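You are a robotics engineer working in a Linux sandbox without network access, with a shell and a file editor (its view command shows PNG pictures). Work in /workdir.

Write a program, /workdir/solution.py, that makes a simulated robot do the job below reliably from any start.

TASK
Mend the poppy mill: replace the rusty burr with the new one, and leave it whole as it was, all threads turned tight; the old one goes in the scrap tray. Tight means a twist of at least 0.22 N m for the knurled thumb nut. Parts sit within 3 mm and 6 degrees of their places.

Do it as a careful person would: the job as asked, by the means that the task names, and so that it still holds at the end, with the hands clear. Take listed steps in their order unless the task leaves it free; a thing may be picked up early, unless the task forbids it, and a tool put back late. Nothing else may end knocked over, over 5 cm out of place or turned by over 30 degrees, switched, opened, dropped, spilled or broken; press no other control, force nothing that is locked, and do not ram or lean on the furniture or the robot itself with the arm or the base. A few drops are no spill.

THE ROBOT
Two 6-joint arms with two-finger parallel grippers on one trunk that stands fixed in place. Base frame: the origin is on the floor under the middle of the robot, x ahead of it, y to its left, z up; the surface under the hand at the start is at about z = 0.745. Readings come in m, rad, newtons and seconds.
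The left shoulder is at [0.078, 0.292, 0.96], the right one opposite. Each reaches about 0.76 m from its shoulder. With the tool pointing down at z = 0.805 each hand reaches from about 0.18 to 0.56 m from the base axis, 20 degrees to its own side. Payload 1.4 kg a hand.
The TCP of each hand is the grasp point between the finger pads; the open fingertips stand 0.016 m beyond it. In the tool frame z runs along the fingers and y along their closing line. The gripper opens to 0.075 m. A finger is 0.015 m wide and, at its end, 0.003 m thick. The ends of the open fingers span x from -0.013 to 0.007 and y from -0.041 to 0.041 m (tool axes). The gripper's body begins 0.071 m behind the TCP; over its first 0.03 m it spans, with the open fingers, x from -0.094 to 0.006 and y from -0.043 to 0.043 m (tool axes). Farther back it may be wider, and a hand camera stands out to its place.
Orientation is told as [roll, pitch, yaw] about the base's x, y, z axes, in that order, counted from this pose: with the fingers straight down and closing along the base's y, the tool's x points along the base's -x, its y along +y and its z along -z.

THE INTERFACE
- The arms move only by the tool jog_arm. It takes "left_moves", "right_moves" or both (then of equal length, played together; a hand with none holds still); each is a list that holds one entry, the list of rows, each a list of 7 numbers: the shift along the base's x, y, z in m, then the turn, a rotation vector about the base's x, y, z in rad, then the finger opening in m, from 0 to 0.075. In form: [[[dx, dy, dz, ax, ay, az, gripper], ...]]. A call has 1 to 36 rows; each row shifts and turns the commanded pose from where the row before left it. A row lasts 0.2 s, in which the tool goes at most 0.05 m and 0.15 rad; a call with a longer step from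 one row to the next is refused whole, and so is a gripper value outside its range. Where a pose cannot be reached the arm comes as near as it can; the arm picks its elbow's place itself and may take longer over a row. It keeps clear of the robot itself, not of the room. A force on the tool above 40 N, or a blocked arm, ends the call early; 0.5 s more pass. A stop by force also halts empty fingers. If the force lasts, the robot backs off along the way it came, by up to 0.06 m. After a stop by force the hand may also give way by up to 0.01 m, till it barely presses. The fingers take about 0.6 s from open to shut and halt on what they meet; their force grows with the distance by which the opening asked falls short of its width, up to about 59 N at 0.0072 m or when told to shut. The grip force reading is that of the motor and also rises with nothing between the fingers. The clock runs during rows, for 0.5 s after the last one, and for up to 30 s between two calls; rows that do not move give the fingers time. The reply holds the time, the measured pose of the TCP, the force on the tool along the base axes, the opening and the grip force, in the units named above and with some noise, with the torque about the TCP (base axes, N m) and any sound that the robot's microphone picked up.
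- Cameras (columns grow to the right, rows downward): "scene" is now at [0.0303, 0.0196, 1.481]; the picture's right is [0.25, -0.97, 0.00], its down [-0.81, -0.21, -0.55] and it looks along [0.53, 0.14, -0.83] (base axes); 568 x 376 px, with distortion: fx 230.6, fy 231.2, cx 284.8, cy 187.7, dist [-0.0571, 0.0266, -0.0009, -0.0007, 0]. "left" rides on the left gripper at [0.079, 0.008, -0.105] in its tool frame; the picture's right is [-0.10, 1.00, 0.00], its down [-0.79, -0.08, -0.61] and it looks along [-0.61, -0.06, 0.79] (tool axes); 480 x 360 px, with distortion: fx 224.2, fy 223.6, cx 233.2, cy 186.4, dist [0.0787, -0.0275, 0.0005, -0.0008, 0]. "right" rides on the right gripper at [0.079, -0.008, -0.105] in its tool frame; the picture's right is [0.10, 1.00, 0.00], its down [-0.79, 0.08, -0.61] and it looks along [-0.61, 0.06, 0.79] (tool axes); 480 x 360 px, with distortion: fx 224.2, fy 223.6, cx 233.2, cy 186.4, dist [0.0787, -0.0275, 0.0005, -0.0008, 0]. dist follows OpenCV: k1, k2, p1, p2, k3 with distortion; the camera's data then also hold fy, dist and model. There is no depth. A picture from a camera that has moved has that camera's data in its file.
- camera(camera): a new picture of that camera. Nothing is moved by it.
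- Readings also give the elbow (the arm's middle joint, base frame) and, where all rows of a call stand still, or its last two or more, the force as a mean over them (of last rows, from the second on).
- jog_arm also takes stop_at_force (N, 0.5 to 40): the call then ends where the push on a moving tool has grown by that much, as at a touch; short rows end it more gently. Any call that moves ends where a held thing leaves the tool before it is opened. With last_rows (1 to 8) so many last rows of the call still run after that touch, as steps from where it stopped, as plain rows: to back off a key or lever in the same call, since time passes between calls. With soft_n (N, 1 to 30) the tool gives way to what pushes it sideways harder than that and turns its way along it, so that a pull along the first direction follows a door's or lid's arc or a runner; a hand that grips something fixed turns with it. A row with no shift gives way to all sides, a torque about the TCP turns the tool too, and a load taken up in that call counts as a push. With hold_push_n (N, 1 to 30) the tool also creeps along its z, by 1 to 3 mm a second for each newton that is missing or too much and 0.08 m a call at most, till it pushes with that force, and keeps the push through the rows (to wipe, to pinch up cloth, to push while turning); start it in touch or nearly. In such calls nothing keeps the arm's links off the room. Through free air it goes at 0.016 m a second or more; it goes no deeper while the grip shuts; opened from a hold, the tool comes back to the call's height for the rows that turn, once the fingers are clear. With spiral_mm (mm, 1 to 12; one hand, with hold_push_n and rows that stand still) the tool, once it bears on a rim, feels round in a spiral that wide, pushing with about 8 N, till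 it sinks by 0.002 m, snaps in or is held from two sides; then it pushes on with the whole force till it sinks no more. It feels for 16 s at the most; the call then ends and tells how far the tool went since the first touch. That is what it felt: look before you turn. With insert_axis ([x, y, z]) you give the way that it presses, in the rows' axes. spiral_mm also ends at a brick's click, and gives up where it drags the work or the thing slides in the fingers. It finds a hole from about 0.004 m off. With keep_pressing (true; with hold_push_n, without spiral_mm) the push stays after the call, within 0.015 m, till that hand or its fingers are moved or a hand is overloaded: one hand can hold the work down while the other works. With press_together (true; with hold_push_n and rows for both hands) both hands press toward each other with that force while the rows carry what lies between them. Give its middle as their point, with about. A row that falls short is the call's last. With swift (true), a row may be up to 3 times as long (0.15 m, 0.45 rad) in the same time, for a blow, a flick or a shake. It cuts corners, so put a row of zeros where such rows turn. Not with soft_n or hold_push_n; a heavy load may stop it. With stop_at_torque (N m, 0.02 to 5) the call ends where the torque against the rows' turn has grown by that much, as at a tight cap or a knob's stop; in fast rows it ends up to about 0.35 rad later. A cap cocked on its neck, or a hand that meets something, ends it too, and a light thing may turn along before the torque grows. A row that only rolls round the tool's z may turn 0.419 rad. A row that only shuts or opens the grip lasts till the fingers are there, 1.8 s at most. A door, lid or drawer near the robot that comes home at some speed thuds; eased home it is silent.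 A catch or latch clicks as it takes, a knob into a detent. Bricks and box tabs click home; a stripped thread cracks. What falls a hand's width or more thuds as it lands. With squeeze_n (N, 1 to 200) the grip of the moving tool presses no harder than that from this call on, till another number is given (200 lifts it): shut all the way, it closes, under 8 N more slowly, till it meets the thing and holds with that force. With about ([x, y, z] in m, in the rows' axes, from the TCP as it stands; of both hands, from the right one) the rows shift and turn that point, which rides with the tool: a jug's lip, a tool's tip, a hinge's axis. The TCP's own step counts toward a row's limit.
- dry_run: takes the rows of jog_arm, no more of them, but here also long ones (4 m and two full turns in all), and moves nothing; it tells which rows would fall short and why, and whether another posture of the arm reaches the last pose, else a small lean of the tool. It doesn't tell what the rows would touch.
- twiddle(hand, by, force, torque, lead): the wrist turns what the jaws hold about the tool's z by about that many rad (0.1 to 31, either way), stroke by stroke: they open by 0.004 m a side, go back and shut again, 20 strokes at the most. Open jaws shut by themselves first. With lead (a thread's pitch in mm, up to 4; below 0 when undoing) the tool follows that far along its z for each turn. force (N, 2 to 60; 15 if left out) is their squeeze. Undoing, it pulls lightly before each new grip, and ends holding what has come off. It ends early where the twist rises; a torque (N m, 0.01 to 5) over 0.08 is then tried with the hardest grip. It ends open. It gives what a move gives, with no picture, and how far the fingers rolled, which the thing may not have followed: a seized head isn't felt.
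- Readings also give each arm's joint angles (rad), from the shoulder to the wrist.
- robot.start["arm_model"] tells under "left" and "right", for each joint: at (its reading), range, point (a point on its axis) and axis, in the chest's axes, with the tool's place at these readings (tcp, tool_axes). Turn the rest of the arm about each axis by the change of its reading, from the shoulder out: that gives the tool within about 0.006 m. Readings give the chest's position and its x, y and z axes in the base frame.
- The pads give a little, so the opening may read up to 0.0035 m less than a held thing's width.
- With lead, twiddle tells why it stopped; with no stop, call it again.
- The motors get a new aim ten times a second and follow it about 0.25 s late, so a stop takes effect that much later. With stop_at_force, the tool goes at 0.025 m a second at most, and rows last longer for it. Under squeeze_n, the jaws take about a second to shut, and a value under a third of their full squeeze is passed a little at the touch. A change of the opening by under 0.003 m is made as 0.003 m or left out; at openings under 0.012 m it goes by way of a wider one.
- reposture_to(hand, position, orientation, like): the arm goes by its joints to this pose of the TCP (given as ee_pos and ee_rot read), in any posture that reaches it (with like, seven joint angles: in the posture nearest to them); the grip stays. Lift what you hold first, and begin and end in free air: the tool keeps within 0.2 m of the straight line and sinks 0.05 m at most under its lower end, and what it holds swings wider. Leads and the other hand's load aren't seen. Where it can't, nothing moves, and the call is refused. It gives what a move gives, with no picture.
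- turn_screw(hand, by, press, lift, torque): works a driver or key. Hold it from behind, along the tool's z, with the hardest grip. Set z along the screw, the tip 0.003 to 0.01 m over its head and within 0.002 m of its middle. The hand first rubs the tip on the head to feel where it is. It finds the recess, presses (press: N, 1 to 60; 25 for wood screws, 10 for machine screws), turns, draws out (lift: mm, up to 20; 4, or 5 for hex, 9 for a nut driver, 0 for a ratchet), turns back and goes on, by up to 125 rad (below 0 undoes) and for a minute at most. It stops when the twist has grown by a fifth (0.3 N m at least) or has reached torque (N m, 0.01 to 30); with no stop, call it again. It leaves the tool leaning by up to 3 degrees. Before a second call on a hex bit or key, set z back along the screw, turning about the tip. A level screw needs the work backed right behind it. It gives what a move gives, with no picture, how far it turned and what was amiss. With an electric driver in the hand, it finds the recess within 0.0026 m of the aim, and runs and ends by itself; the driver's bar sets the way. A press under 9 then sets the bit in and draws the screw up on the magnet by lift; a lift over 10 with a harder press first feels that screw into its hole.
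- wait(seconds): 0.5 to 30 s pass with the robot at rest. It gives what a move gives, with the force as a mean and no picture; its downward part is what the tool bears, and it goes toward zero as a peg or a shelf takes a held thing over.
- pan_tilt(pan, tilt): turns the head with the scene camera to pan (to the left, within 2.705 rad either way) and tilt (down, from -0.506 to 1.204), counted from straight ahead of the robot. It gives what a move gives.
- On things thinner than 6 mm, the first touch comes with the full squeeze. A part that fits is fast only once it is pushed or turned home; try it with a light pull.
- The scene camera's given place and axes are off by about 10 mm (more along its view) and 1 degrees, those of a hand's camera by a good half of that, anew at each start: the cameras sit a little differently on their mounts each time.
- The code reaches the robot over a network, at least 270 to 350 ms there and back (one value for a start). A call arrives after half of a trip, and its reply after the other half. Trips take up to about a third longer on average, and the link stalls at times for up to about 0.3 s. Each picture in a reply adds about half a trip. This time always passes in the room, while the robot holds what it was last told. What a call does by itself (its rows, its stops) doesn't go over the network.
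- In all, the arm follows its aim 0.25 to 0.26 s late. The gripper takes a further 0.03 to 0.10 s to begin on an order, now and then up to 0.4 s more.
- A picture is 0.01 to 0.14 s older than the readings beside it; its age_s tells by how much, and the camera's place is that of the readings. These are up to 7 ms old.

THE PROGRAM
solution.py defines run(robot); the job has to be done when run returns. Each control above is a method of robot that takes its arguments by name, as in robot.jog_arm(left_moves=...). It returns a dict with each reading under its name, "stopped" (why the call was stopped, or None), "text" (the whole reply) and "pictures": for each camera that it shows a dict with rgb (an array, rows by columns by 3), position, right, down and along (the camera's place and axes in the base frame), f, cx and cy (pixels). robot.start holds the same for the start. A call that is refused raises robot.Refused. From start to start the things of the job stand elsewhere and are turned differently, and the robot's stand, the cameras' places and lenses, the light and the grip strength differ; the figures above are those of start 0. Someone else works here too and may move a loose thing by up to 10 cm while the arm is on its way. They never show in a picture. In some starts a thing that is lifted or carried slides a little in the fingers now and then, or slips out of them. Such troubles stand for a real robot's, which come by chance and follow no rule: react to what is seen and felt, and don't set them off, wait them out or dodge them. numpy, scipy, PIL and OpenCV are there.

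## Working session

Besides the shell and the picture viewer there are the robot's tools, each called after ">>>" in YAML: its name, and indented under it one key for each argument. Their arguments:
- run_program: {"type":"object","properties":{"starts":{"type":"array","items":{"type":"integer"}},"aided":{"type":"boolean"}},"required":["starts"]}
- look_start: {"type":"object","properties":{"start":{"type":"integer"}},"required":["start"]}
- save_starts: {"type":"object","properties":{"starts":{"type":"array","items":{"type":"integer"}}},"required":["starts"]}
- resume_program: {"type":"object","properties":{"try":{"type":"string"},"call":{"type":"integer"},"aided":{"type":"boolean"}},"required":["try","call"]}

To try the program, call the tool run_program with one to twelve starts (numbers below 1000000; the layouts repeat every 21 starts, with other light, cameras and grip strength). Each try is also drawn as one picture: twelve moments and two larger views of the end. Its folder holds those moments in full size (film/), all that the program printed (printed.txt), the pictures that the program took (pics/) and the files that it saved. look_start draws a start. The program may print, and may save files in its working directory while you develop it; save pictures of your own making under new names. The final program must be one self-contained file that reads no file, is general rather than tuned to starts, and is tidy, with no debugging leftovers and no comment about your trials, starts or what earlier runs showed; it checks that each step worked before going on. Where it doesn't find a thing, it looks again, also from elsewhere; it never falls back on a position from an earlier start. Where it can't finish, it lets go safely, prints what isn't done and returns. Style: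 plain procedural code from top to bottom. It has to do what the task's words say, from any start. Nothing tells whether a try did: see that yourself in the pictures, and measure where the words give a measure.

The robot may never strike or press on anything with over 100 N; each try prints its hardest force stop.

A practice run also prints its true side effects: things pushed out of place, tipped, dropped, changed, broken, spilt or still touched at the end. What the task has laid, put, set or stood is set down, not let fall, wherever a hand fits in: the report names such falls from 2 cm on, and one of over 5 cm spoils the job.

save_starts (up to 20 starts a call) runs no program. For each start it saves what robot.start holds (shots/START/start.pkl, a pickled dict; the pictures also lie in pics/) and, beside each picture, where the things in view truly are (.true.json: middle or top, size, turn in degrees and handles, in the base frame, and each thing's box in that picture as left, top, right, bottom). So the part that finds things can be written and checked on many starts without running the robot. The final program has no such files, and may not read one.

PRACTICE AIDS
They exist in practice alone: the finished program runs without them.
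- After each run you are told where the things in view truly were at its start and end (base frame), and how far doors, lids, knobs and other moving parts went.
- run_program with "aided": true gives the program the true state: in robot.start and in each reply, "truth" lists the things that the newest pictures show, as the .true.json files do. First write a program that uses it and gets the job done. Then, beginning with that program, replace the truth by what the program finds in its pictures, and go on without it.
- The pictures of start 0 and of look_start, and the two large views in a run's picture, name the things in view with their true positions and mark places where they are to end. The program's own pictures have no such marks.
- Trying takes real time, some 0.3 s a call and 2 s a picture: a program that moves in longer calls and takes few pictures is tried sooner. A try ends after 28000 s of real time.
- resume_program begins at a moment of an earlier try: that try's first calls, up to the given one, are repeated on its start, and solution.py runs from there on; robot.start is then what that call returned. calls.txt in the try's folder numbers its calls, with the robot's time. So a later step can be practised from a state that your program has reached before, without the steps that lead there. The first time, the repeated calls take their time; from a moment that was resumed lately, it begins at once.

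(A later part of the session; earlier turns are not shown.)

```bash
cd /workdir && cat src/c_plan.py; cat t_120.py; cat hooks.py; cat dev.py; cat go.sh
```

```text
# ---------------------------------------------------------------- choosing attitudes and spots

def obstacles(ignored):
    """Upright cylinders (x, y, radius, top) round all that stands on the table but the ignored
    things. Of an ignored mill the crank's knob still counts."""
    solids = [(thing, cones(thing)) for thing in world.things
              if thing.place == "table" and thing is not world.foot and thing not in ignored]
    mill = mill_shape()
    solids.append((mill, mill.extras[-1:] if world.foot in ignored else cones(mill)))
    rows = [[*(thing.p + thing.R @ middle)[:2], max(r0, r1) * (1 if thing.power == 2 else 1.35), thing.p[2] + top]
            for thing, parts in solids for middle, (r0, _, r1, top) in parts]
    return np.array(rows + [[*world.board[:2], 0.115, 0.012]] * (world.new not in ignored)).reshape(-1, 4)


def clearance(points, cylinders):
    beside = norm(points[:, None, :2] - cylinders[:, :2], axis=2) - cylinders[:, 2]
    return np.maximum(beside, points[:, 2:] - cylinders[:, 3]).min(initial=1.0)


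def opening_for(part):
    return min(part.width + 0.022, WIDE_OPEN)


def hand_points(opening):
    return np.r_[BODY, both_fingers(subdivide(np.r_[FINGER, FINGER_ROOT], 3)[0], opening)]


def room_to_body(arm, q, hand):
    """How far the hand is from the robot's own stand and shoulder, as the robot reckons it."""
    p, R, _ = forward(arm, q)
    points = p + (GRIP_POINT + hand) @ R.T
    in_front = points[:, 0] - np.where(points[:, 2] < STAND_TOP, STAND_FRONT, SHOULDER_FRONT)
    beside = norm((points - arm.point[1])[:, :2], axis=1) - SHOULDER_RADIUS
    return min(in_front.min(), beside.min()) - world.body_margin


def attitudes(arm, part, place, choices, on_mill=False):
    """Those of the choices (yaw, lean) in which the hand can take a part at a place and lift it
    straight up without touching anything else, roomy ones first. More room is asked for where the
    part is yet to be laid, as it may come to lie a little off."""
    spare = 0.0 if on_mill or place is part.p else 0.008
    cylinders = obstacles([part, world.foot] if on_mill else [part])
    hand = hand_points(opening_for(part))
    p = grip_of(part) if place is part.p else place + part.grip * UP
    top = (AXLE_TOP + 0.009 if on_mill else 0.09) + part.grip
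    cramped = []
    for yaw, lean in choices:
        R = attitude(yaw, lean)
        if abs(wrap(yaw - bearing(arm, p))) > 120 * DEG or clearance(p + hand @ R.T, cylinders) < 0.006 + spare:
            continue
        q, room_above = joints_for(arm, np.r_[p[:2], top], R)
        q, room = joints_for(arm, p, R, q) if room_above > 0 else (q, 0.0)
        if room_to_body(arm, q, hand) < spare:
            continue
        room = min(room, room_above) - 5 * spare
        if room > 0.1:
            yield yaw, lean
        elif room > 0.01:
            cramped.append((-room, yaw, lean))
    for _, yaw, lean in sorted(cramped):
        yield yaw, lean


def first(options, what):
    for option in options:
        return option
    raise Trouble(f"there is no way to {what}")


def sideways(arm, p, leans):
    """Choices with the hand turned across the arm, where it reaches far although it leans back."""
    yaws = (95, 100, 104, 107, 110, 112, 114, 85, 70, -95, -104, -110, 50, -70, 25, -50, 0, -25)
    return [(bearing(arm, p) + yaw * DEG, lean) for lean in leans for yaw in yaws]


def ahead(arm, p, leans):
    yaws = (0, 15, -15, 30, -30, 50, -50, 70, -70, 90, -90, 110, -110)
    return [(bearing(arm, p) + yaw * DEG, lean) for yaw in yaws for lean in leans]


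def astride(crank_yaw):
    """Choices with the crank between the fingers and the hand leaning clear of its knob."""
    ways = ((0, 0), (180, 0), (0, 8), (180, 8), (180, -10), (0, 15), (180, 15), (180, -20), (0, 22), (0, 28), (180, -28))
    return [(crank_yaw + (side + skew) * DEG, lean * DEG) for skew in (0, 10, -10, 22, -22) for side, lean in ways]


def mill_attitude(part):
    """The hopper is held with the crank between the fingers. For all else the hand leans back, so
    that the axle passes in front of it and the camera looks down along the axle."""
    arm, place = world.left, world.foot.p + part.seat * UP
    choices = sideways(arm, place, np.array([-20, -26]) * DEG)
    if part is world.hopper:
        choices = astride(yaw_of(part.R if part.place == "mill" else world.runner.R))
    return first(attitudes(arm, part, place, choices, True), f"reach the {part.name} on the mill")


def free_spots(part, near):
    """Places on the bare table in front of the mill with room for a part and the fingers, nearest first.
    The tall hopper stays out of the hand's way at the mill, and all stays off the spot for the right hand."""
    cylinders = obstacles([])
    if part is not world.old and world.old.place == "mill":
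        cylinders = np.r_[cylinders, [[*world.handover[:2], 0.11 if part.extras else 0.04, 1]]]
    if part.extras:
        cylinders = np.r_[cylinders, [[*world.foot.p[:2], 0.15, 1]]]
    spots = np.mgrid[0.26:0.43:0.02, -0.16:0.47:0.02, 0:1].reshape(3, -1).T
    spots = spots[np.argsort(norm(spots - near, axis=1))]
    return [spot for spot in spots if clearance(spot[None] - UP, cylinders) > part.width / 2 + 0.04]


def gaze(arm, target, yaw, lean, height):
    """Bring the hand to where its camera sees a point just short of the finger tips, or as near
    to that as the arm reaches. The yaw is counted from the arm's own direction."""
    out = bearing(arm, target)
    R = attitude(out + yaw, lean)
    beside = np.array([0.018, 0.0, 0.0])
    ray = R @ (beside - arm.camera_p)
    p = target - R @ beside
    p = p + ray * (height - p[2]) / ray[2]
    hand, cylinders = hand_points(WIDE_OPEN), obstacles([])
    for shift in sorted(np.arange(-0.4, 0.15, 0.01), key=abs):
        place = p + shift * heading(out)
        while clearance(place + hand @ R.T, cylinders) < 0.012:
            place = place + 0.01 * UP
        q, room = joints_for(arm, place, R)
        if room > 0.05 and room_to_body(arm, q, hand) > 0.01:
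            return travel(arm, place, R)
    raise Trouble(f"the {arm.name} hand finds no place to look from")


def rest(arm):
    travel(arm, np.array([0.24, 0.47 * arm.side, 0.22]), attitude(0.6 * arm.side, 0.1))
import dev,json,cv2,numpy as np,sys
from scipy.optimize import least_squares
def picture(run,n,name='left'):
    j=json.load(open(f'runs/{run}/pics/{n:03d}_{name}.json')); j['rgb']=cv2.imread(f'runs/{run}/pics/{n:03d}_{name}.png')[:,:,::-1].copy()
    for k in('position','right','down','along'): j[k]=np.array(j[k])
    return j
def pose_from(sol,arm,pic,start):
    v0=sol.make_view(start['pictures'][arm.name]); q0=np.array(start[arm.name+'_joint angles'])[sol.JOINTS]; p,R,_=sol.forward(arm,q0); cp=R.T@(v0.p-p)
    v=sol.make_view(pic)
    def res(q):
        p,R,_=sol.forward(arm,q); return np.r_[(p+R@cp-v.p)*10,sol.turn_of(R@arm.stated_camera_R@v.R.T)]
    out=sol.bearing(arm,v.p); q=np.array([-arm.side*out,.6,1.6,1,1.57,arm.side*sol.wrap(sol.yaw_of(v.R@arm.stated_camera_R.T)-out)])
    sol.set_joints(arm,least_squares(res,q).x)
class Fake:
    def __init__(s,r): s.r=r
    def camera(s,camera): return {'pictures':{camera:s.pic}}
if __name__=='__main__':
    f=dev.folder('051_start120'); sol=dev.load(); old=dev.records(f); r=dev.Robot(None,old[213:],213); start=dev.unpack(old[0][2])
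    import os,shutil; shutil.rmtree('d',ignore_errors=True); os.makedirs('d')
    def main(sol,r):
        def thread(part,yaw):
            W=sol.world; arm=W.left; fake=W.robot=Fake(r)
            for n in (284,286,289):
                r.n=n; r.reply={}; fake.pic=picture('050_start120',n); pose_from(sol,arm,fake.pic,start); r.log('before',arm.hold_p*1000,(part.p-W.foot.p)*1000)
                sol.check_mill(arm)
            raise dev.End('ok')
        sol.thread_on=thread; sol.run(r)
    dev.play(sol,r,open('/tmp/replay.txt','w'),f+'/state_213.pkl',main,keep=False,draw='d')
import numpy as np, cv2, os, re
from dev import End
TRUE={'rusty burr':'rusty burr','new burr':'new burr','runner':'dark runner','hopper':'brass hopper','collar':'thrust collar','nut':'knurled thumb nut','cap':'axle cap','mill':'poppy mill foot','scrap tray':'scrap tray'}
HALF={'rusty burr':6,'new burr':6,'runner':10,'hopper':23.5,'collar':6,'nut':7,'cap':8,'mill':76,'scrap tray':11}
def install(sol,r,f,draw=None,stop=None,data=None):
    sol.print=lambda *a:(print(r.n,*a),print(r.n,'PRINT',*a,file=f,flush=True))
    W=sol.world; depth=[0]
    def log(*a): print(re.sub(r'(?<=\[) +| +(?=\])','',re.sub(' +',' ',' '.join(map(str,[r.n,round(r.t),*a])))),file=f,flush=True)
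    r.log=log; sol.log=log
    def name(x):
        if hasattr(x,'name'): return x.name
        if isinstance(x,np.ndarray) and x.shape==(3,): return str((x*1000).round())
        if isinstance(x,(float,np.floating)): return '%.3f'%x
        return str(x) if isinstance(x,(int,str)) else ''
    def vs(thing):
        if thing is None or thing.p is None or W.foot.p is None: return ''
        c=(thing.p+thing.R[:,2]*HALF[thing.name]/1000-W.foot.p)*1000; s=f'{thing.name} {c} yaw={np.degrees(sol.yaw_of(thing.R)):.1f}'+(f' tilt={np.degrees(thing.R[:2,2])}' if thing.place=='hand' else '')
        t=r.seen.get(TRUE[thing.name]); m=r.truth.get('poppy mill foot')
        if t and m and r.reply.get('pictures'): s+=f" ERR={c-(np.array(t['centre'])-np.r_[m['centre'][:2],.745])*1000} true {t['yaw']:.0f},{t['tilt']}"
        return s
    def armst(a): return f'p={(a.p-(W.foot.p if W.foot.p is not None else 0))*1000} yaw={np.degrees(sol.yaw_of(a.R)):.0f} w={a.width*1000:.1f}'
    def wrap(n,after=None,enter=False):
        if not hasattr(sol,n): return
        fn=getattr(sol,n)
        def g(*a,**k):
            if enter: log('>',n,*[name(x) for x in a]); depth[0]+=1
            if stop and stop==(n,*[name(x) for x in a][:len(stop)-1]): raise End('stop at %s'%(stop,))
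            try: out=fn(*a,**k)
            except Exception as e:
                if enter: log('EXC',repr(e))
                raise
            finally: depth[0]-=enter
            if after: after(out,*a,**k)
            return out
        setattr(sol,n,g)
    last={}
    def on_refine(out,view,edges_at,doubt,change,windows): last.update(view=view,edges=edges_at(out[0]),out=out,doubt=doubt)
    def pic(tag,extra=None):
        if draw and 'view' in last:
            v,e=last['view'],last['edges']; im=v.rgb[:,:,::-1].copy(); im[v.mask>0]=im[v.mask>0]*.8+[40,0,0]
            im=cv2.resize(np.clip(im,0,255).astype(np.uint8),None,fx=3,fy=3,interpolation=cv2.INTER_CUBIC)
            uv=e.uv if extra is None else extra
            for u,w in uv:
                if abs(u)<2000 and abs(w)<2000: cv2.circle(im,(int((u+.5)*24-4),int((w+.5)*24-4)),8,(0,255,255) if extra is None else (255,0,255),-1,cv2.LINE_AA,3)
            c=np.clip((np.percentile(uv,5,0)+np.percentile(uv,95,0))*1.5,0,[1440,1080]) if len(uv) else [720,540]; h=int(np.clip(np.ptp(uv,axis=0).max()*1.5+40,120,540)) if len(uv) else 540
            if im.shape[1]==1440:
                x0=int(np.clip(c[0]-h,0,1440-2*h)); y0=int(np.clip(c[1]-h,0,1080-2*h)); im=cv2.resize(cv2.rotate(im[y0:y0+2*h,x0:x0+2*h],cv2.ROTATE_180),(480,480),interpolation=cv2.INTER_AREA if h>240 else cv2.INTER_CUBIC)
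            cv2.imwrite(f'{draw}/{r.n:03d}_{tag}.png',im)
    def res():
        if 'out' not in last: return ''
        c,d,s=last['out']; return f"share={s:.2f} n={len(last['edges'].uv)} d={c[:3]*1000}{np.degrees(c[3:])}"
    def keep(kind,thing,view,arm=None):
        if data is not None and 'view' in last: data.append(dict(kind=kind,n=r.n,view=last['view'],thing=sol.SimpleNamespace(**vars(thing)),mill=W.foot.p,truth=dict(r.seen),arm=arm and sol.SimpleNamespace(**vars(arm)),out=last['out'],doubt=last['doubt']))
    def on_sight(out,arm,view,thing,reach=0):
        mill=thing is W.foot
        log('mill' if mill else 'table',out,res(),last.get('sweep',''),'|',vs(arm.part if mill else thing)); pic('mill' if mill else 'table')
        if out: keep('mill' if mill else 'table',sol.mill_shape() if mill else thing,view,arm)
        last.clear()
    def on_held(out,arm,view):
        log('held',out,res(),'hold',arm.hold_p*1000,'lean %.1f'%np.degrees(sol.held_lean(arm))); pic('held')
        if out: keep('held',arm.part,view,arm)
        last.clear()
    def on_table(out,view,thing,*a):
        log('table',out,res(),last.get('sweep',''),vs(thing)); pic('table')
        if out: keep('table',thing,view)
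        last.clear()
    def on_yaw(out,view,thing,span):
        log('yaw',out,vs(thing)); last.update(view=view,edges=None); pic('yaw_'+thing.name[:3],sol.pixels(view,thing.p+thing.marks[0]@thing.R.T)); last.clear()
    def on_sweep(out,view,thing,reach):
        last['sweep']='sweep=%.2f'%out[0]
        if view.mask.shape[1]!=480:
            t=r.truth.get(TRUE[thing.name]); log('head',thing.name,'%.2f'%out[0],out[1]*1000,t and (out[1][:2]-t['centre'][:2])*1000)
    def on_cam(out,arm): log('camera',out,res(),arm.camera_p*1000); pic('fingers'); last.clear()
    wrap('refine',on_refine); wrap('sweep',on_sweep); wrap('sight',on_sight); wrap('sight_held',on_held); wrap('sight_on_table',on_table); wrap('measure_yaw',on_yaw); wrap('calibrate_camera',on_cam)
    def on_drive(out,arm,path,push=0,**k):
        p=sol.true_pose(arm,path[-1])[0]; log('drive'+(f' push {push}' if push else ''),armst(arm),'miss',(arm.p-p)*1000,'' if not arm.part else f'z={arm.part.p[2]*1000:.1f}',f'F={r.last[arm.name+"_wrist_force"][2]}' if push else '')
    wrap('drive',on_drive); wrap('nudge',lambda o,arm,p,*a,**k:log('nudge miss',(arm.p-p)*1000)); wrap('set_fingers',lambda o,arm,g:log('fingers',g,armst(arm)))
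    def on_press(out,arm,push):
        if r.spy(): log('spy',vs(arm.part),'mill yaw',r.truth['poppy mill foot']['yaw'])
    wrap('press',on_press)
    wrap('creep',lambda o,arm,c,w:log('creep',(c*1000).round(),armst(arm)))
    wrap('try_on_pins',lambda o,seat,yaw:log('pins: %.1f over seat'%((o-seat)*1000)))
    wrap("find_on_axle",lambda o,view,part:log('on axle',o,vs(part)))
    wrap('sight_tipped',lambda o,view,part,reach:(log('tipped',o,'tilt %.0f'%np.degrees(np.arccos(np.clip(part.R[2,2],-1,1))),vs(part)),last.clear()))
    def on_bore(o,view,part):
        m,q=(np.median(sol.sample(view.logs,sol.pixels(view,part.p+sol.circle(12)*rad+.0155*sol.UP))) for rad in(.002,.0063)); log('bore',o,'%.2f (%.2f)'%(m-q,q),vs(part))
    wrap('shows_bore',on_bore)
    wrap('grasp',lambda o,arm,part:log('grasp',o,'w=%.1f'%(arm.width*1000)))
    wrap('twist',lambda o,arm:log('twist %.2f'%o,'Tz',r.last['left_ft_torque'][2]))
    for n in('survey','calibrate','pull_off','park','set_down','unscrew','scrap_rusty_burr','pick_up','put_on','fetch','thread_on','slide_home','screw_down','find_on_table','find_from_head','recover','finish','take_off','find_mill','find_fallen','find_on_axle','tumble','stand_up','stand_hopper_up','grip_on_mill','loosen','try_on_pins','empty_hand','let_go','reach_down','rock'): wrap(n,enter=True)
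"""development harness: builds sol.py, records, keeps checkpoints, replays and logs"""
import sys,os,pickle,importlib.util,traceback,time,glob
import numpy as np, cv2
from scipy.spatial.transform import Rotation as Rot
np.set_printoptions(precision=1,suppress=True,linewidth=220)
def source(): return ''.join(open(f).read() for f in sorted(glob.glob('/workdir/src/*.py')))
def load(text=None):
    path='/tmp/sol_%d.py'%os.getpid()
    open(path,'w').write(text or source())
    spec=importlib.util.spec_from_file_location('sol',path); m=importlib.util.module_from_spec(spec); spec.loader.exec_module(m); return m
class End(BaseException): pass
class Refused(Exception): pass
def folder(run): return sorted(glob.glob(f"/workdir/runs/{run}*"),key=len)[0]
def records(folder):
    out=[]
    with open(folder+'/rec.pkl','rb') as f:
        while True:
            try: out.append(pickle.load(f))
            except Exception: return out
def pack(r):
    r=dict(r); r['pictures']={k:{**p,'rgb':cv2.imencode('.png',p['rgb'],[cv2.IMWRITE_PNG_COMPRESSION,1])[1]} for k,p in r.get('pictures',{}).items()}; return r
def unpack(r):
    r=dict(r); r['pictures']={k:{**p,'rgb':cv2.imdecode(p['rgb'],1)} for k,p in r.get('pictures',{}).items()}; return r
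class Robot:
    """live, or replaying a record whose first entry is call n0"""
    def __init__(s,live=None,old=None,n0=0,save=None):
        s.live=live; s.old=old; s.n=s.n0=n0; s.f=open(save,'wb') if save else None
        s.Refused=live.Refused if live else Refused; s.truth={}; s.seen={}; s.t=0; s.last=None; s.log=print
        s.start=unpack(old[0][2]) if old else live.start; s.put('start',{'n0':n0},s.start)
    def put(s,k,kw,r):
        if s.f: pickle.dump((k,kw,pack(r)),s.f); s.f.flush()
        s.t=r.get('time_s',s.t); s.reply=r
        if 'left_width' in r: s.last=r
        if r.get('pictures'):
            s.seen={t['name']:t for t in r.get('truth',[]) if 'centre' in t}; s.truth.update(s.seen)
    def spy(s):
        if s.live and s.spying: r=s.live.camera(camera='scene'); s.n+=1; s.put('spy',{},r); return True
    spying=False
    def __getattr__(s,k):
        def call(**kw):
            if s.live: r=getattr(s.live,k)(**kw)
            else:
                while s.n+1-s.n0<len(s.old) and s.old[s.n+1-s.n0][0]=='spy': s.n+=1
                if s.n+1-s.n0>=len(s.old): raise End('end of record')
                k0,kw0,r=s.old[s.n+1-s.n0]
                if k0!=k or any((h+'_moves' in kw)!=(h+'_moves' in kw0) for h in('left','right')): raise End(f'replay diverges at {s.n+1}: {k0} vs {k}')
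                r=unpack(r)
            s.n+=1; s.put(k,kw,r)
            x=' | '.join(l for l in r.get('text','').split('\n') if l and not l.startswith(('time_s','left_','right_','chest','head pan','left j','right j','stops so')))
            if k=='jog_arm' and (r['stopped'] or x): s.log('  !!',x[:260])
            return r
        return call
def save_state(sol,r,index,path):
    w={k:v for k,v in vars(sol.world).items() if k!='robot'}; pickle.dump(dict(world=w,index=index,n=r.n,truth=r.truth),open(path,'wb'))
STATE=('p','R','place','left_at')
def load_state(sol,r,path):
    """the saved state, with the constants of the present code"""
    st=pickle.load(open(path,'rb')); W=sol.world; start=pickle.load(open('/workdir/shots/0/start.pkl','rb'))
    class R0: pass
    R0.start=start; sol.set_up(R0); fresh=dict(vars(W)); vars(W).update(st['world']); W.robot=r; r.truth={**st['truth'],**r.truth}
    for k,v in fresh.items():
        if hasattr(v,'bands'):
            old=getattr(W,k); vars(old).update({a:b for a,b in vars(v).items() if a not in STATE and (a in CONST or a not in vars(old))})
        elif hasattr(v,'side'):
            old=getattr(W,k); vars(old).update({a:b for a,b in vars(v).items() if a not in vars(old) or a in('low','high')})
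    if 'doubt' not in vars(pickle.load(open(path,'rb'))['world']['old']):
        for t in W.things:
            if t.place=='table' and t is not W.foot: t.doubt=.015 if t in(W.new,W.tray) else .003; t.p=np.r_[t.p[:2],.006*(t is W.new)]
    W.body_margin=0.
    if not hasattr(W,'cap_fast'): W.cap_fast=W.cap.place=='mill'
    return st['index']
CONST=('bands','hue','seat','grip','width','bore','marks','power','weight','extras')
def play(sol,r,f,state=None,main=None,keep=True,until=None,draw=None,data=None,stop=None):
    import hooks
    first=load_state(sol,r,state) if state else 0
    hooks.install(sol,r,f,draw,stop,data); plan,attempt=sol.plan,sol.attempt; count=[first]
    def counted(step,parts):
        if keep: save_state(sol,r,count[0],f'state_{r.n}.pkl')
        if until is not None and count[0]>=until: raise End(f'before step {until}')
        r.log('=== step',count[0]); count[0]+=1; return attempt(step,parts)
    sol.attempt=counted; sol.plan=lambda:plan()[first:]
    if state: sol.set_up=lambda robot:None
    try: (main or (lambda sol,r:sol.run(r)))(sol,r)
    except End as e: print('End',e); print('End',e,file=f)
    except Exception as e: traceback.print_exc(file=f,limit=-3); print('EXC',repr(e)[:200])
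    f.flush()
def run(robot,resume=None,main=None,patch=None,spy=False,**options):
    text=source(); open('sol.py','w').write(text); sol=load(text); t=time.time()
    r=Robot(robot,None,resume[1] if resume else 0,'rec.pkl')
    r.spying=spy
    if patch: patch(sol,r)
    play(sol,r,open('log.txt','w'),resume and f'{folder(resume[0])}/state_{resume[1]}.pkl',main,**options)
    print('calls',r.n,'t',r.t,'real',round(time.time()-t))
#!/bin/bash
# go.sh 'arguments of dev.run'
printf "import sys\nsys.path.insert(0,'/workdir')\nimport dev\n$2\ndef run(robot):\n    dev.run(robot,$1)\n" > /workdir/solution.py
```

```bash
cd /workdir && cat runs/050_start118/printed.txt | head -20; ls runs/050_start118/pics | grep png | tr '\n' ' ' | cut -c1-900; echo; sed -n 85,112p runs/050_start118/calls.txt | cut -c1-110; ls runs/051_start118/*.pkl; cat getpic.py mont.py
```

```text
Trouble: the nut slipped out of the fingers.
Trouble: the nut cannot be stood up.
Trouble: the nut cannot be stood up.
Trouble: the nut cannot be stood up.
Trouble: the nut cannot be stood up.
Trouble: the nut cannot be stood up.
Not done: taking off the nut, taking off the collar, taking off the hopper, taking off the runner, taking off the rusty burr, putting the rusty burr in the scrap tray, putting on the new burr, putting on the runner, putting on the hopper, putting on the collar, putting on the nut, turning the nut tight, putting on the cap, checking the mill.
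000_left.png 000_right.png 000_scene.png 005_scene.png 007_left.png 009_left.png 011_left.png 014_left.png 017_left.png 019_left.png 022_left.png 029_left.png 038_left.png 041_left.png 109_left.png 115_left.png 126_left.png 129_left.png 131_left.png 133_left.png 136_left.png 138_left.png 140_left.png 143_left.png 146_left.png 149_left.png 152_left.png 154_left.png 158_left.png 160_left.png 164_left.png 166_left.png 169_left.png 172_left.png 175_left.png 177_left.png 181_left.png 183_left.png 186_left.png 188_left.png 198_left.png 201_left.png 203_left.png 205_left.png 208_left.png 211_left.png 214_left.png 216_left.png 219_left.png 222_left.png 225_left.png 227_left.png 231_left.png 233_left.png 236_left.png 238_left.png 242_left.png 244_left.png 254_left.png 256_left.png 258_left.png 260_left.png 263_left.png 265_left.png 269_left.png 271_left.png 274_left.png 276_left.png 280_left.png 

85 186.4 s jog_arm
86 188.0 s jog_arm
87 189.6 s jog_arm
88 191.1 s jog_arm
89 191.4 s camera
90 193.9 s jog_arm
91 195.7 s wait
92 197.2 s jog_arm
93 200.1 s jog_arm
94 205.3 s jog_arm
95 206.3 s jog_arm
96 207.6 s jog_arm
97 212.8 s jog_arm
98 215.2 s jog_arm
99 215.6 s camera
100 219.4 s jog_arm
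101 219.7 s camera
102 223.8 s jog_arm
103 224.2 s camera
104 227.6 s jog_arm
105 227.9 s camera
106 233.8 s jog_arm
107 234.2 s camera
108 239.0 s jog_arm
109 239.3 s camera
110 244.9 s jog_arm
111 245.2 s camera
112 251.2 s jog_arm
runs/051_start118/rec.pkl
runs/051_start118/state_0.pkl
runs/051_start118/state_111.pkl
runs/051_start118/state_128.pkl
runs/051_start118/state_142.pkl
runs/051_start118/state_15.pkl
runs/051_start118/state_157.pkl
runs/051_start118/state_188.pkl
runs/051_start118/state_273.pkl
runs/051_start118/state_29.pkl
runs/051_start118/state_297.pkl
runs/051_start118/state_95.pkl
import sys,dev,cv2,mont
ims=[]
for a in sys.argv[1:]:
    run,n=a.split(':'); old=dev.records(dev.folder(run)); n0=old[0][1].get('n0',0)
    r=dev.unpack(old[int(n)-n0][2]); im=list(r['pictures'].values())[0]['rgb'][:,:,::-1].copy(); cv2.putText(im,a,(2,14),0,.5,(255,255,255),1); ims.append(im)
mont.mont(ims,'/tmp/pics.png',3)
import sys,cv2,numpy as np
def mont(files,out,cols=3,scale=1.0,crop=None,label=True):
    ims=[]
    for f in files:
        im=cv2.imread(f) if isinstance(f,str) else f
        if crop: im=im[crop[1]:crop[3],crop[0]:crop[2]]
        im=cv2.resize(im,None,fx=scale,fy=scale,interpolation=cv2.INTER_CUBIC)
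        if label and isinstance(f,str): cv2.putText(im,f[-32:],(2,12),0,0.4,(0,255,255),1)
        ims.append(im)
    h=max(i.shape[0] for i in ims);w=max(i.shape[1] for i in ims)
    rows=(len(ims)+cols-1)//cols
    M=np.zeros((rows*h,cols*w,3),np.uint8)
    for k,i in enumerate(ims):
        M[k//cols*h:k//cols*h+i.shape[0],k%cols*w:k%cols*w+i.shape[1]]=i
    cv2.imwrite(out,M)
if __name__=='__main__':
    mont(sys.argv[4:],sys.argv[1],int(sys.argv[2]),float(sys.argv[3]))
```

```bash
cd /workdir && python mont.py /tmp/m.png 3 1.0 runs/050_start118/pics/{109,115,126,129,131,133}_left.png
```

```text
(no output)
```

View /tmp/m.png

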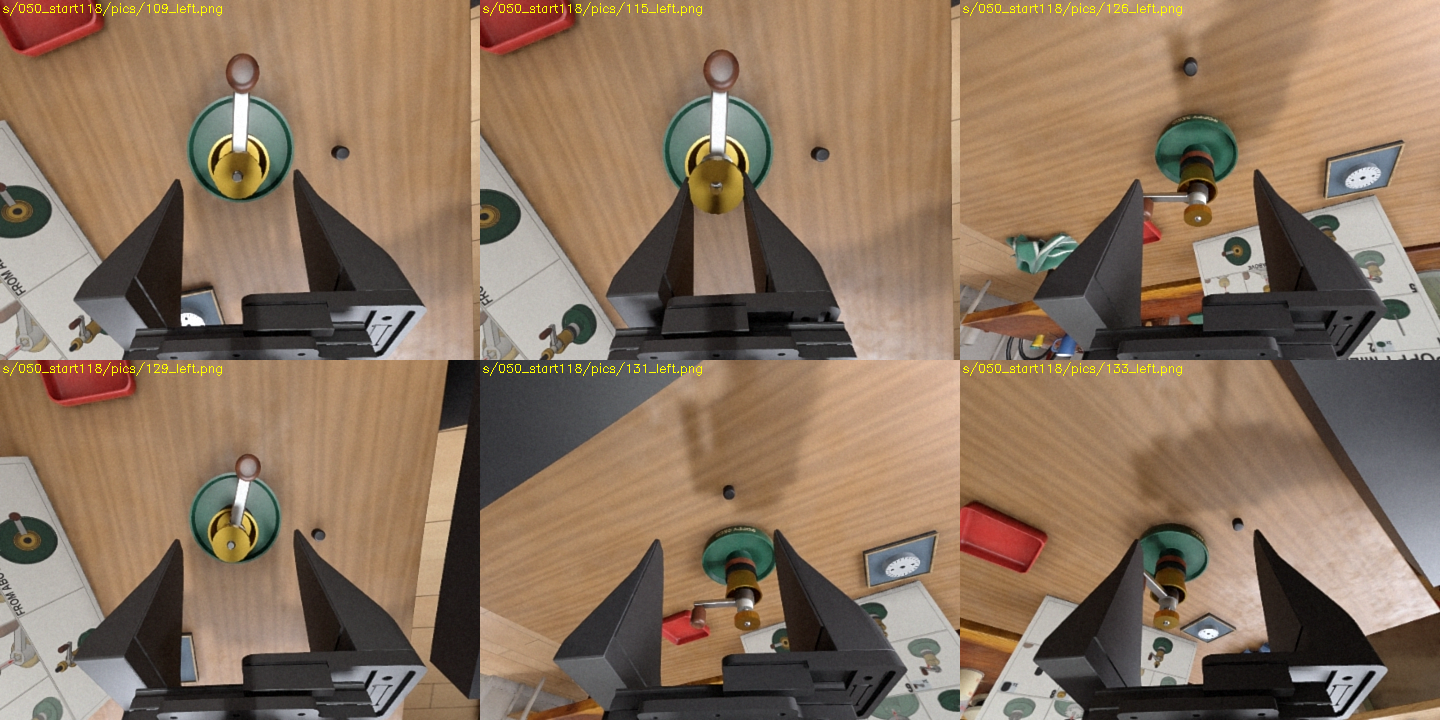

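```bash
cd /workdir && cat ed.py && cat > /tmp/e1.py <<'EOF'
import sys; sys.path.insert(0,'/workdir')
from ed import *
rep('''def thread_on(part, yaw):
''','''def carry_over_axle(yaw):
    """The hand sags on its way across, so the held part goes as high over the axle's tip as the arm reaches."""
    arm = world.left
    for rise in (0.02, 0.016, 0.012, 0.009):
        poses = [held_pose(arm, np.r_[p[:2], AXLE_TOP + rise], yaw) for p in (arm.part.p, world.foot.p)]
        if min(joints_for(arm, *pose)[1] for pose in poses) > 0.01:
            break
    for pose in poses + [held_pose(arm, world.foot.p + (AXLE_TOP + 0.008) * UP, yaw)]:
        go(arm, *pose, step=0.02)


def thread_on(part, yaw):
''')
rep('''    go(arm, *held_pose(arm, foot.p + above + 0.002 * UP, yaw), step=0.02)
    for offset in np.r_[np.zeros((2, 3)), circle(6) * 1.7 * MM, circle(10) * 3.2 * MM]:
        for _ in range(2):
            check_mill(arm)
            miss = foot.p + offset + above - part.p
            if norm(miss) > 0.005 or norm(part.R[:2, 2]) > 2 * DEG:
                go(arm, *held_pose(arm, foot.p + offset + above, yaw), step=0.01)
            nudge(arm, arm.p + foot.p + offset + above - part.p, 0.5 * MM, 2.5 * MM)
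            if norm(miss[:2]) < 0.004:
                break
        for _ in range(4):
''','''    carry_over_axle(yaw)
    for offset in np.r_[np.zeros((2, 3)), circle(6) * 1.7 * MM, circle(10) * 3.2 * MM]:
        for _ in range(4):
            check_mill(arm)
            miss = foot.p + offset + above - part.p
            if norm(miss[:2]) > 0.012:
                carry_over_axle(yaw)
                continue
            if norm(miss) > 0.005 or norm(part.R[:2, 2]) > 2 * DEG:
                go(arm, *held_pose(arm, foot.p + offset + above, yaw), step=0.01)
            nudge(arm, arm.p + foot.p + offset + above - part.p, 0.5 * MM, 2.5 * MM)
            if norm(miss[:2]) < 0.004:
                break
        if norm((part.p - foot.p - offset)[:2]) > 0.007:
            raise Trouble(f"the {part.name} does not get over the axle")
        for _ in range(4):
''')
rep('''        if part.p[2] < AXLE_TOP - 0.005:
            return
        dip(arm, part.p[2] - above[2], push=-1)
''','''        if part.p[2] < AXLE_TOP - 0.005 and norm((part.p - foot.p)[:2]) < 0.012:
            return
        dip(arm, part.p[2] - above[2], push=-1)
''')
func('find_on_axle','''def is_small(part):
    return part in (world.collar, world.nut, world.cap)


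def felt_on_axle(part):
    """Whether the fingers meet a part at its place on the mill. They stop short of the bare axle."""
    arm, R = world.left, attitude(*mill_attitude(part))
    travel(arm, above_seat(part), R)
    check_mill(arm)
    arm.opening = opening_for(part)
    go_exactly(arm, world.foot.p + (loose_seat(part) + part.grip) * UP, R, 2 * MM, step=0.015)
    set_fingers(arm, part.width - 0.009)
    felt = arm.width > part.width - 0.006
    set_fingers(arm, opening_for(part))
    return felt


def find_on_axle(view, part):
    """See if a lost part has slid down the axle, onto its seat or onto the tips of the pins there.
    The small parts hardly show there, so the fingers feel for them."""
    if is_small(part):
        found, height = felt_on_axle(part), loose_seat(part)
    else:
        doubt = np.diag(np.repeat([1.5 * MM, 0.002], 3) ** 2)
        share, height = max((fit(view, altered(part, p=world.foot.p + z * UP, R=np.eye(3), extras=[]), doubt)[0], z)
                            for z in part.seat + np.array([0, PIN]))
        found = share > 0.65
    if found:
        part.place, part.p, part.R = "mill", world.foot.p + height * UP, turn(yaw_of(part.R) * UP)
        world.stack.append(part)
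''')
rep('''            if part in (world.collar, world.nut, world.cap) and part.place == "table":''','''            if is_small(part) and part.place == "table":''')
EOF
python /tmp/e1.py && grep -n "def find_on_axle" -A16 src/d_steps.py | head -30; cat exp_rec.py; sed -n 1,60p mock.py | cut -c1-200
```

```text
import glob
def rep(old,new,count=1):
    hits=[f for f in sorted(glob.glob('/workdir/src/*.py')) if old in open(f).read()]
    n=sum(open(f).read().count(old) for f in hits)
    assert n==count or (count==0 and n),(n,old[:70])
    for f in hits:
        s=open(f).read().replace(old,new); open(f,'w').write(s)
def func(name,new):
    import re
    for f in sorted(glob.glob('/workdir/src/*.py')):
        s=open(f).read(); m=re.search(r'^def '+name+r'\(.*?(?=^\S|\Z)',s.replace('\n','\n'),re.S|re.M)
        if m:
            a=m.start(); m2=re.search(r'^\S',s[a+1:],re.M); k=s.index('\n',a); m2=re.search(r'^\S',s[k:],re.M); b=k+m2.start() if m2 else len(s)
            open(f,'w').write(s[:a]+(new.strip('\n')+('\n\n\n' if m2 else '\n') if new.strip() else '')+s[b:]); return
    raise KeyError(name)
679:def find_on_axle(view, part):
680-    """See if a lost part has slid down the axle, onto its seat or onto the tips of the pins there.
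681-    The small parts hardly show there, so the fingers feel for them."""
682-    if is_small(part):
683-        found, height = felt_on_axle(part), loose_seat(part)
684-    else:
685-        doubt = np.diag(np.repeat([1.5 * MM, 0.002], 3) ** 2)
686-        share, height = max((fit(view, altered(part, p=world.foot.p + z * UP, R=np.eye(3), extras=[]), doubt)[0], z)
687-                            for z in part.seat + np.array([0, PIN]))
688-        found = share > 0.65
689-    if found:
690-        part.place, part.p, part.R = "mill", world.foot.p + height * UP, turn(yaw_of(part.R) * UP)
691-        world.stack.append(part)
692-
693-
694-def find_fallen(part):
695-    """Look for a lost part on the table, first under where it was last."""
def main(sol,r):
    sol.recover(sol.plan()[0][1]); sol.run(r)
"""kinematic mock: planning over layouts"""
import os,sys,dev,pickle,numpy as np,time,traceback
from lay import LAY
from types import SimpleNamespace as NS
def layout(k,rng,jitter):
    T=LAY[k]; g=lambda n,d:(np.array(T[n]['centre'][:2]),np.radians(T[n]['yaw'])) if n in T else (np.array(d),0.)
    L=dict(foot=g('poppy mill foot',0),new=g('new burr',[.53,.35]),tray=g('scrap tray',[.57,-.09]))
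    return {n:(p+rng.uniform(-jitter,jitter,2),y+rng.uniform(-jitter,jitter)*10) for n,(p,y) in L.items()}
def mock(k,seed,jitter=.01,verbose=False):
    sol=dev.load(); W=sol.world; rng=np.random.default_rng(seed*100+k); L=layout(k,rng,jitter); out=[]; n=[0]; step=['']; UP=sol.UP
    class R: start=pickle.load(open(f'/workdir/shots/{k}/start.pkl','rb')); Refused=dev.Refused
    sol.set_up(R); bias=np.r_[rng.normal(0,.012,2),0]; true={}
    def note(*a):
        s=step[0]+': '+' '.join(map(str,a))
        if not out or out[-1].split('@')[0]!=s.split('@')[0]: out.append(s)
    def check(arm,p,Rr):
        hand=p+np.r_[sol.BODY,sol.both_fingers(sol.subdivide(np.r_[sol.FINGER,sol.FINGER_ROOT],3)[0],arm.width)]@Rr.T
        pts=hand
        if arm.part: pts=np.r_[hand,p+(arm.hold_p+np.concatenate([sol.cone_points(m,b) for m,b in sol.cones(arm.part)])@arm.hold_R.T)@Rr.T]
        real=hand-bias
        if (real[real[:,2]<.115,0]<.148).any(): note('stand','@',(p*1000).round())
        if hand[:,2].min()<.0005: note('table','@',(hand[:,2].min()*1000).round(1))
        if W.board is None: return
        for t in W.things:
            if t.place!='table' or np.linalg.norm((t.p-p)[:2])<(.02 if t is not W.foot else .008): continue
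            s=sol.mill_shape() if t is W.foot else t
            cyl=np.array([[*(s.p+s.R@m)[:2],max(b[0],b[2]),s.p[2]+b[3]] for m,b in sol.cones(s)]); c=sol.clearance(pts,cyl)
            if c<.002: note('hits',t.name,'@',round(c*1000),(p*1000).round())
        if W.crank_yaw is not None and W.hopper.place=='mill':
            s=sol.mill_shape(); m,b=s.extras[-1]; c=sol.clearance(hand,np.array([[*(s.p+m)[:2],b[0],b[3]]]))
            if c<.002: note('hits knob','@',round(c*1000))
        other=W.right if arm is W.left else W.left; d=np.linalg.norm(other.p-p)
        if d<.25: note('near other hand','@',round(d*1000))
    def drive(arm,path,push=0,free=True,**o):
        n[0]+=1+len(path)*.2+.1
        if len(path)>35: note('long',len(path))
        for q in path:
            if (q<arm.low-.0).any() or (q>arm.high+.04*(np.arange(6)==2)).any(): note('range','@',q.round(2).tolist())
            for s in(.5,1): p,Rr,_=sol.true_pose(arm,arm.q+s*(q-arm.q)); check(arm,p,Rr)
            sol.set_joints(arm,q); arm.width=arm.part.width if arm.part else (arm.opening or arm.width)
        arm.load=arm.part.weight if arm.part and push<=0 else 0; sol.set_joints(arm,arm.q); arm.command=arm.q; return np.zeros(6)
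    def nudge(arm,p,*a,**k): n[0]+=2.5; sol.set_joints(arm,sol.joints_for(arm,p,arm.R,arm.q)[0])
    def fingers(arm,g):
        n[0]+=1.8; arm.opening=min(g,.075); arm.width=arm.opening
        if not g:
            t=min((t for t in W.things[2:] if t.p is not None),key=lambda t:np.linalg.norm(t.p+t.grip*UP-arm.p)); arm.width=t.width
    def head(things):
        for nme,(p,y) in L.items():
            t=getattr(W,nme); true[t.name]=(np.r_[p,.006*(nme=='new')]+bias,y); t.p=true[t.name][0]+np.r_[rng.normal(0,.006,2),0]*(nme!='foot')
        true['hopper']=(None,L['foot'][1]+rng.uniform(-.05,.05))
        for a in(W.left,W.right): a.errors=a.errors+rng.normal(size=33)*sol.ERROR_SPREAD*.6*(np.arange(33)<18); a.errors[18:21]=bias; a.errors[20]=sol.true_pose(a,a.q)[0][2]*0; sol.set_joints(a,a.q)
    def sight(arm,view,t,reach=0):
        if t is not W.foot: t.p=true[t.name][0]+np.r_[rng.normal(0,.0015,2),0]
        v=NS(focus=np.array([224,224]),centre=np.array([233,186]),dist=np.zeros(5)); sol.place_view(arm,v); uv=sol.pixels(v,t.p[None]+.01*UP)[0]
        if not(10<uv[0]<470 and 10<uv[1]<350): note('not in view',t.name,'@',uv.round())
        return True
    def yaw(view,t,span):
        if t.name in true and t.place!='hand' and t is not W.foot: t.R=sol.turn((sol.yaw_of(t.R)+sol.wrap(true[t.name][1]+rng.normal(0,.02)-sol.yaw_of(t.R),2*np.pi if t.extras else np.pi))*UP)
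        return .5
    release=sol.release
```

```bash
cd /workdir && cat > exp_118.py <<'EOF'
import numpy as np
def main(sol,r):
    W=sol.world; sol.read(r.start)
    for a in (W.left,W.right): a.command=a.q
    nut=W.stack.pop(); nut.place='lost'; nut.p=W.foot.p+.16*sol.UP; nut.holder=W.left; W.left.opening=0.
    sol.recover([nut]); sol.run(r)
EOF
sed -i 's/wrap("find_on_axle",lambda o,view,part:log(.on axle.,o,vs(part)))/wrap("find_on_axle",lambda o,view,part:log("on axle",part.place,vs(part))); wrap("felt_on_axle",lambda o,part:log("felt",o)); wrap("carry_over_axle",lambda o,y:log("carried",vs(W.left.part)))/' hooks.py; grep -n felt hooks.py | cut -c1-80
./go.sh "resume=('051_start118',29),spy=True,until=4,main=exp_118.main" "import exp_118"; cat solution.py
```

```text
83:    wrap("find_on_axle",lambda o,view,part:log("on axle",part.place,vs(part))
import sys
sys.path.insert(0,'/workdir')
import dev
import exp_118
def run(robot):
    dev.run(robot,resume=('051_start118',29),spy=True,until=4,main=exp_118.main)
```

>>> resume_program:
  try: "050_start118"
  call: 91
  aided: true

```text
start 118: the program ran to its end; ended at 273 s after 47 calls; force stops 0; side effects: none; picture: runs/052_start118/film.png
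truly, at the start (base frame, m): poppy mill foot middle [0.439, 0.184, 0.821], turned -108.0 degrees; dark runner middle [0.439, 0.184, 0.809], turned -108.0 degrees; brass hopper middle [0.439, 0.184, 0.837], turned -108.0 degrees; mill crank middle [0.428, 0.152, 0.868], turned -108.0 degrees; thrust collar middle [0.439, 0.184, 0.867], turned -108.0 degrees; knurled thumb nut middle [0.439, 0.184, 0.88], turned -108.0 degrees; axle cap middle [0.439, 0.184, 0.896], turned -108.0 degrees; rusty burr middle [0.439, 0.184, 0.793], turned -108.0 degrees; scrap top [0.605, -0.048, 0.749], turned -88.0 degrees; serviette middle [0.594, -0.313, 0.766], its own corners [[0.562, -0.291, 0.746], [0.571, -0.397, 0.746], [0.684, -0.313, 0.757], [0.584, -0.216, 0.746]], 22% lying open; scrap tray middle [0.605, -0.048, 0.756], turned -88.0 degrees; spares board middle [0.601, 0.443, 0.75], turned -92.0 degrees
truly, at the end (base frame, m): poppy mill foot middle [0.439, 0.184, 0.821], turned -108.0 degrees; new burr middle [0.601, 0.443, 0.757], turned -92.0 degrees; dark runner middle [0.439, 0.184, 0.809], turned -108.0 degrees; brass hopper middle [0.439, 0.184, 0.837], turned -108.0 degrees; mill crank middle [0.428, 0.151, 0.868], turned -108.0 degrees; thrust collar middle [0.331, 0.281, 0.751], turned -91.0 degrees; knurled thumb nut middle [0.273, 0.167, 0.752], turned -35.0 degrees; axle cap middle [0.313, 0.224, 0.753], turned -106.0 degrees; rusty burr middle [0.439, 0.184, 0.793], turned -108.0 degrees; scrap top [0.605, -0.048, 0.749], turned -88.0 degrees; spares board middle [0.601, 0.443, 0.75], turned -92.0 degrees; scrap tray middle [0.605, -0.048, 0.756], turned -88.0 degrees; serviette middle [0.594, -0.313, 0.766], its own corners [[0.562, -0.291, 0.746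], [0.571, -0.397, 0.746], [0.684, -0.313, 0.757], [0.584, -0.216, 0.746]], 22% lying open
End before step 4
calls 76 t 272.6 real 173
```

```bash
cd /workdir; grep -vE "creep|nudge" runs/052_start118/log.txt | cut -c1-170 | head -60
```

```text
29 196 > recover 
29 196 > empty_hand left
30 197 fingers 0.062 p=[-73. -14.9 200.5] yaw=77 w=61.5
31 200 drive p=[-183.6 269.6 223.] yaw=35 w=75.1 miss [0.1 0.9 3.] 
32 206 > empty_hand right
33 206 fingers 0.0751 p=[-185.9 -669.9 219.5] yaw=-34 w=75.1
34 208 drive p=[-184. -670.7 218.1] yaw=-34 w=75.1 miss [-0.2 0.6 -1.9] 
35 213 > find_mill
36 215 drive p=[-121.7 44.1 219.6] yaw=-15 w=75.1 miss [-1.7 -1.5 -0.4] 
36 215 > find_on_table left mill
37 215 mill True share=0.77 n=192 d=[-0.8 -0.4 -1.5][0. 0.1 -0.2] sweep=0.84 | 
38 220 drive p=[-10.8 -17.2 218.1] yaw=90 w=75.1 miss [-0.6 0.4 -1.9] 
38 220 > find_on_table left mill
39 220 mill True share=0.79 n=182 d=[-2. 0.2 -0.1][0.2 0.3 -0.] sweep=0.76 | 
39 220 > find_on_axle nut
40 222 drive p=[-0.6 0.4 176.4] yaw=80 w=75.1 miss [-0.6 0.4 0.4] 
41 222 mill True share=0.84 n=195 d=[0.2 0.4 -0.6][-0. -0. 0.] sweep=0.81 | 
42 224 drive p=[-0.2 -0.1 147.6] yaw=80 w=57.1 miss [-0.2 -0.1 0.1] 
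43 226 fingers 0.026000000000000002 p=[-0.4 -1.3 148.2] yaw=80 w=33.7
44 228 fingers 0.057 p=[-0.6 -1.6 148.3] yaw=80 w=56.8
44 228 felt True
44 228 on axle mill nut [0. 0. 142.5] yaw=-0.0
44 228 yaw 0.37046751398028754 hopper [0. 0. 91.5] yaw=-105.1
44 228 yaw 0.4562188874591481 hopper [0. 0. 91.5] yaw=-107.7
44 228 === step 2
44 228 > take_off nut
44 228 > pull_off nut
44 228 > grip_on_mill nut
45 230 drive p=[-0.2 -0.2 173.3] yaw=80 w=74.8 miss [-0.2 -0.2 -2.7] 
46 230 mill True share=0.95 n=172 d=[0.2 -0.2 0.7][-0. -0. 0.] sweep=0.79 | 
47 232 drive p=[-0.1 -0.5 146.1] yaw=80 w=56.8 miss [-0.1 -0.5 -1.4] 
49 235 fingers 0.0 p=[-0.6 -1.1 146.8] yaw=79 w=33.7
49 235 grasp True w=33.7
49 235 > loosen nut
50 236 drive push -4 p=[-0.5 -2.1 157.5] yaw=79 w=33.7 miss [-0.1 -1. 3.2] z=146.2 F=-4.4
51 238 drive p=[0.5 -0.8 168.3] yaw=80 w=33.7 miss [0.7 0.4 -3.9] z=157.1 
52 238 held True share=0.71 n=49 d=[-0.3 -1.7 2.1][0. 0. 0.] hold [-2.7 0. 8.8] lean -19.9
52 238 mill True share=1.00 n=85 d=[-1.8 0.1 0.6][0.1 0.2 -0.] sweep=0.90 | nut [1.6 -1.1 165.6] yaw=0.4 tilt=[0.3 0.2] ERR=[0.6 -0.1 2.6] true -28,0
52 238 > park nut [308. 233. 0.]
52 238 > set_down left [260. 180. 0.] 1.274
53 242 drive p=[-168. -22.7 20.2] yaw=73 w=33.7 miss [-4.4 -2. -1.] z=11.0 
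54 244 drive push 2.5 p=[-163.3 -21. 8.5] yaw=73 w=33.7 miss [0.1 -0.1 0.1] z=-0.7 F=5.8
55 245 drive push 7 p=[-163.6 -20.6 8.1] yaw=73 w=33.7 miss [-0.4 0.5 -0.4] z=-1.1 F=6.0
56 245 spy nut [-163.8 -21. 5.9] yaw=-6.5 tilt=[-0. -0.3] ERR=[2.2 -4. -1.1] true -35,0 mill yaw -108.0
57 246 fingers 0.0 p=[-163.6 -22. 9.2] yaw=73 w=33.7
58 248 fingers 0.057 p=[-163.5 -22.1 9.4] yaw=73 w=56.8
59 249 drive p=[-160.3 -22.2 41.4] yaw=73 w=56.8 miss [3.2 -0. 0.1] 
59 249 > find_on_table left nut
60 249 table True share=0.87 n=67 d=[-1.5 -1.5 1.9][0.1 -0.2 0.2] sweep=0.83 | nut [-164.8 -22. 7.] yaw=-6.6 ERR=[1.2 -5. -0.] true -35,0
60 249 === step 3
60 249 > take_off collar
60 249 > pull_off collar
60 249 > grip_on_mill collar
61 253 drive p=[-0.9 0.1 158.] yaw=79 w=74.8 miss [-0.9 0.1 -0.] 
62 253 mill True share=0.93 n=194 d=[-0.2 0.2 -0.5][-0.2 0.1 0.1] sweep=0.88 | 
63 256 drive p=[1.4 -0.6 129.8] yaw=80 w=45.6 miss [1.4 -0.6 1.8] 
65 258 fingers 0.0 p=[0.4 -0.9 129.9] yaw=80 w=22.4
65 258 grasp True w=22.4
65 258 > loosen collar
66 260 drive push -4 p=[-0. -1.5 142.] yaw=80 w=22.4 miss [0.2 -0.7 4.3] z=128.2 F=-3.9
```

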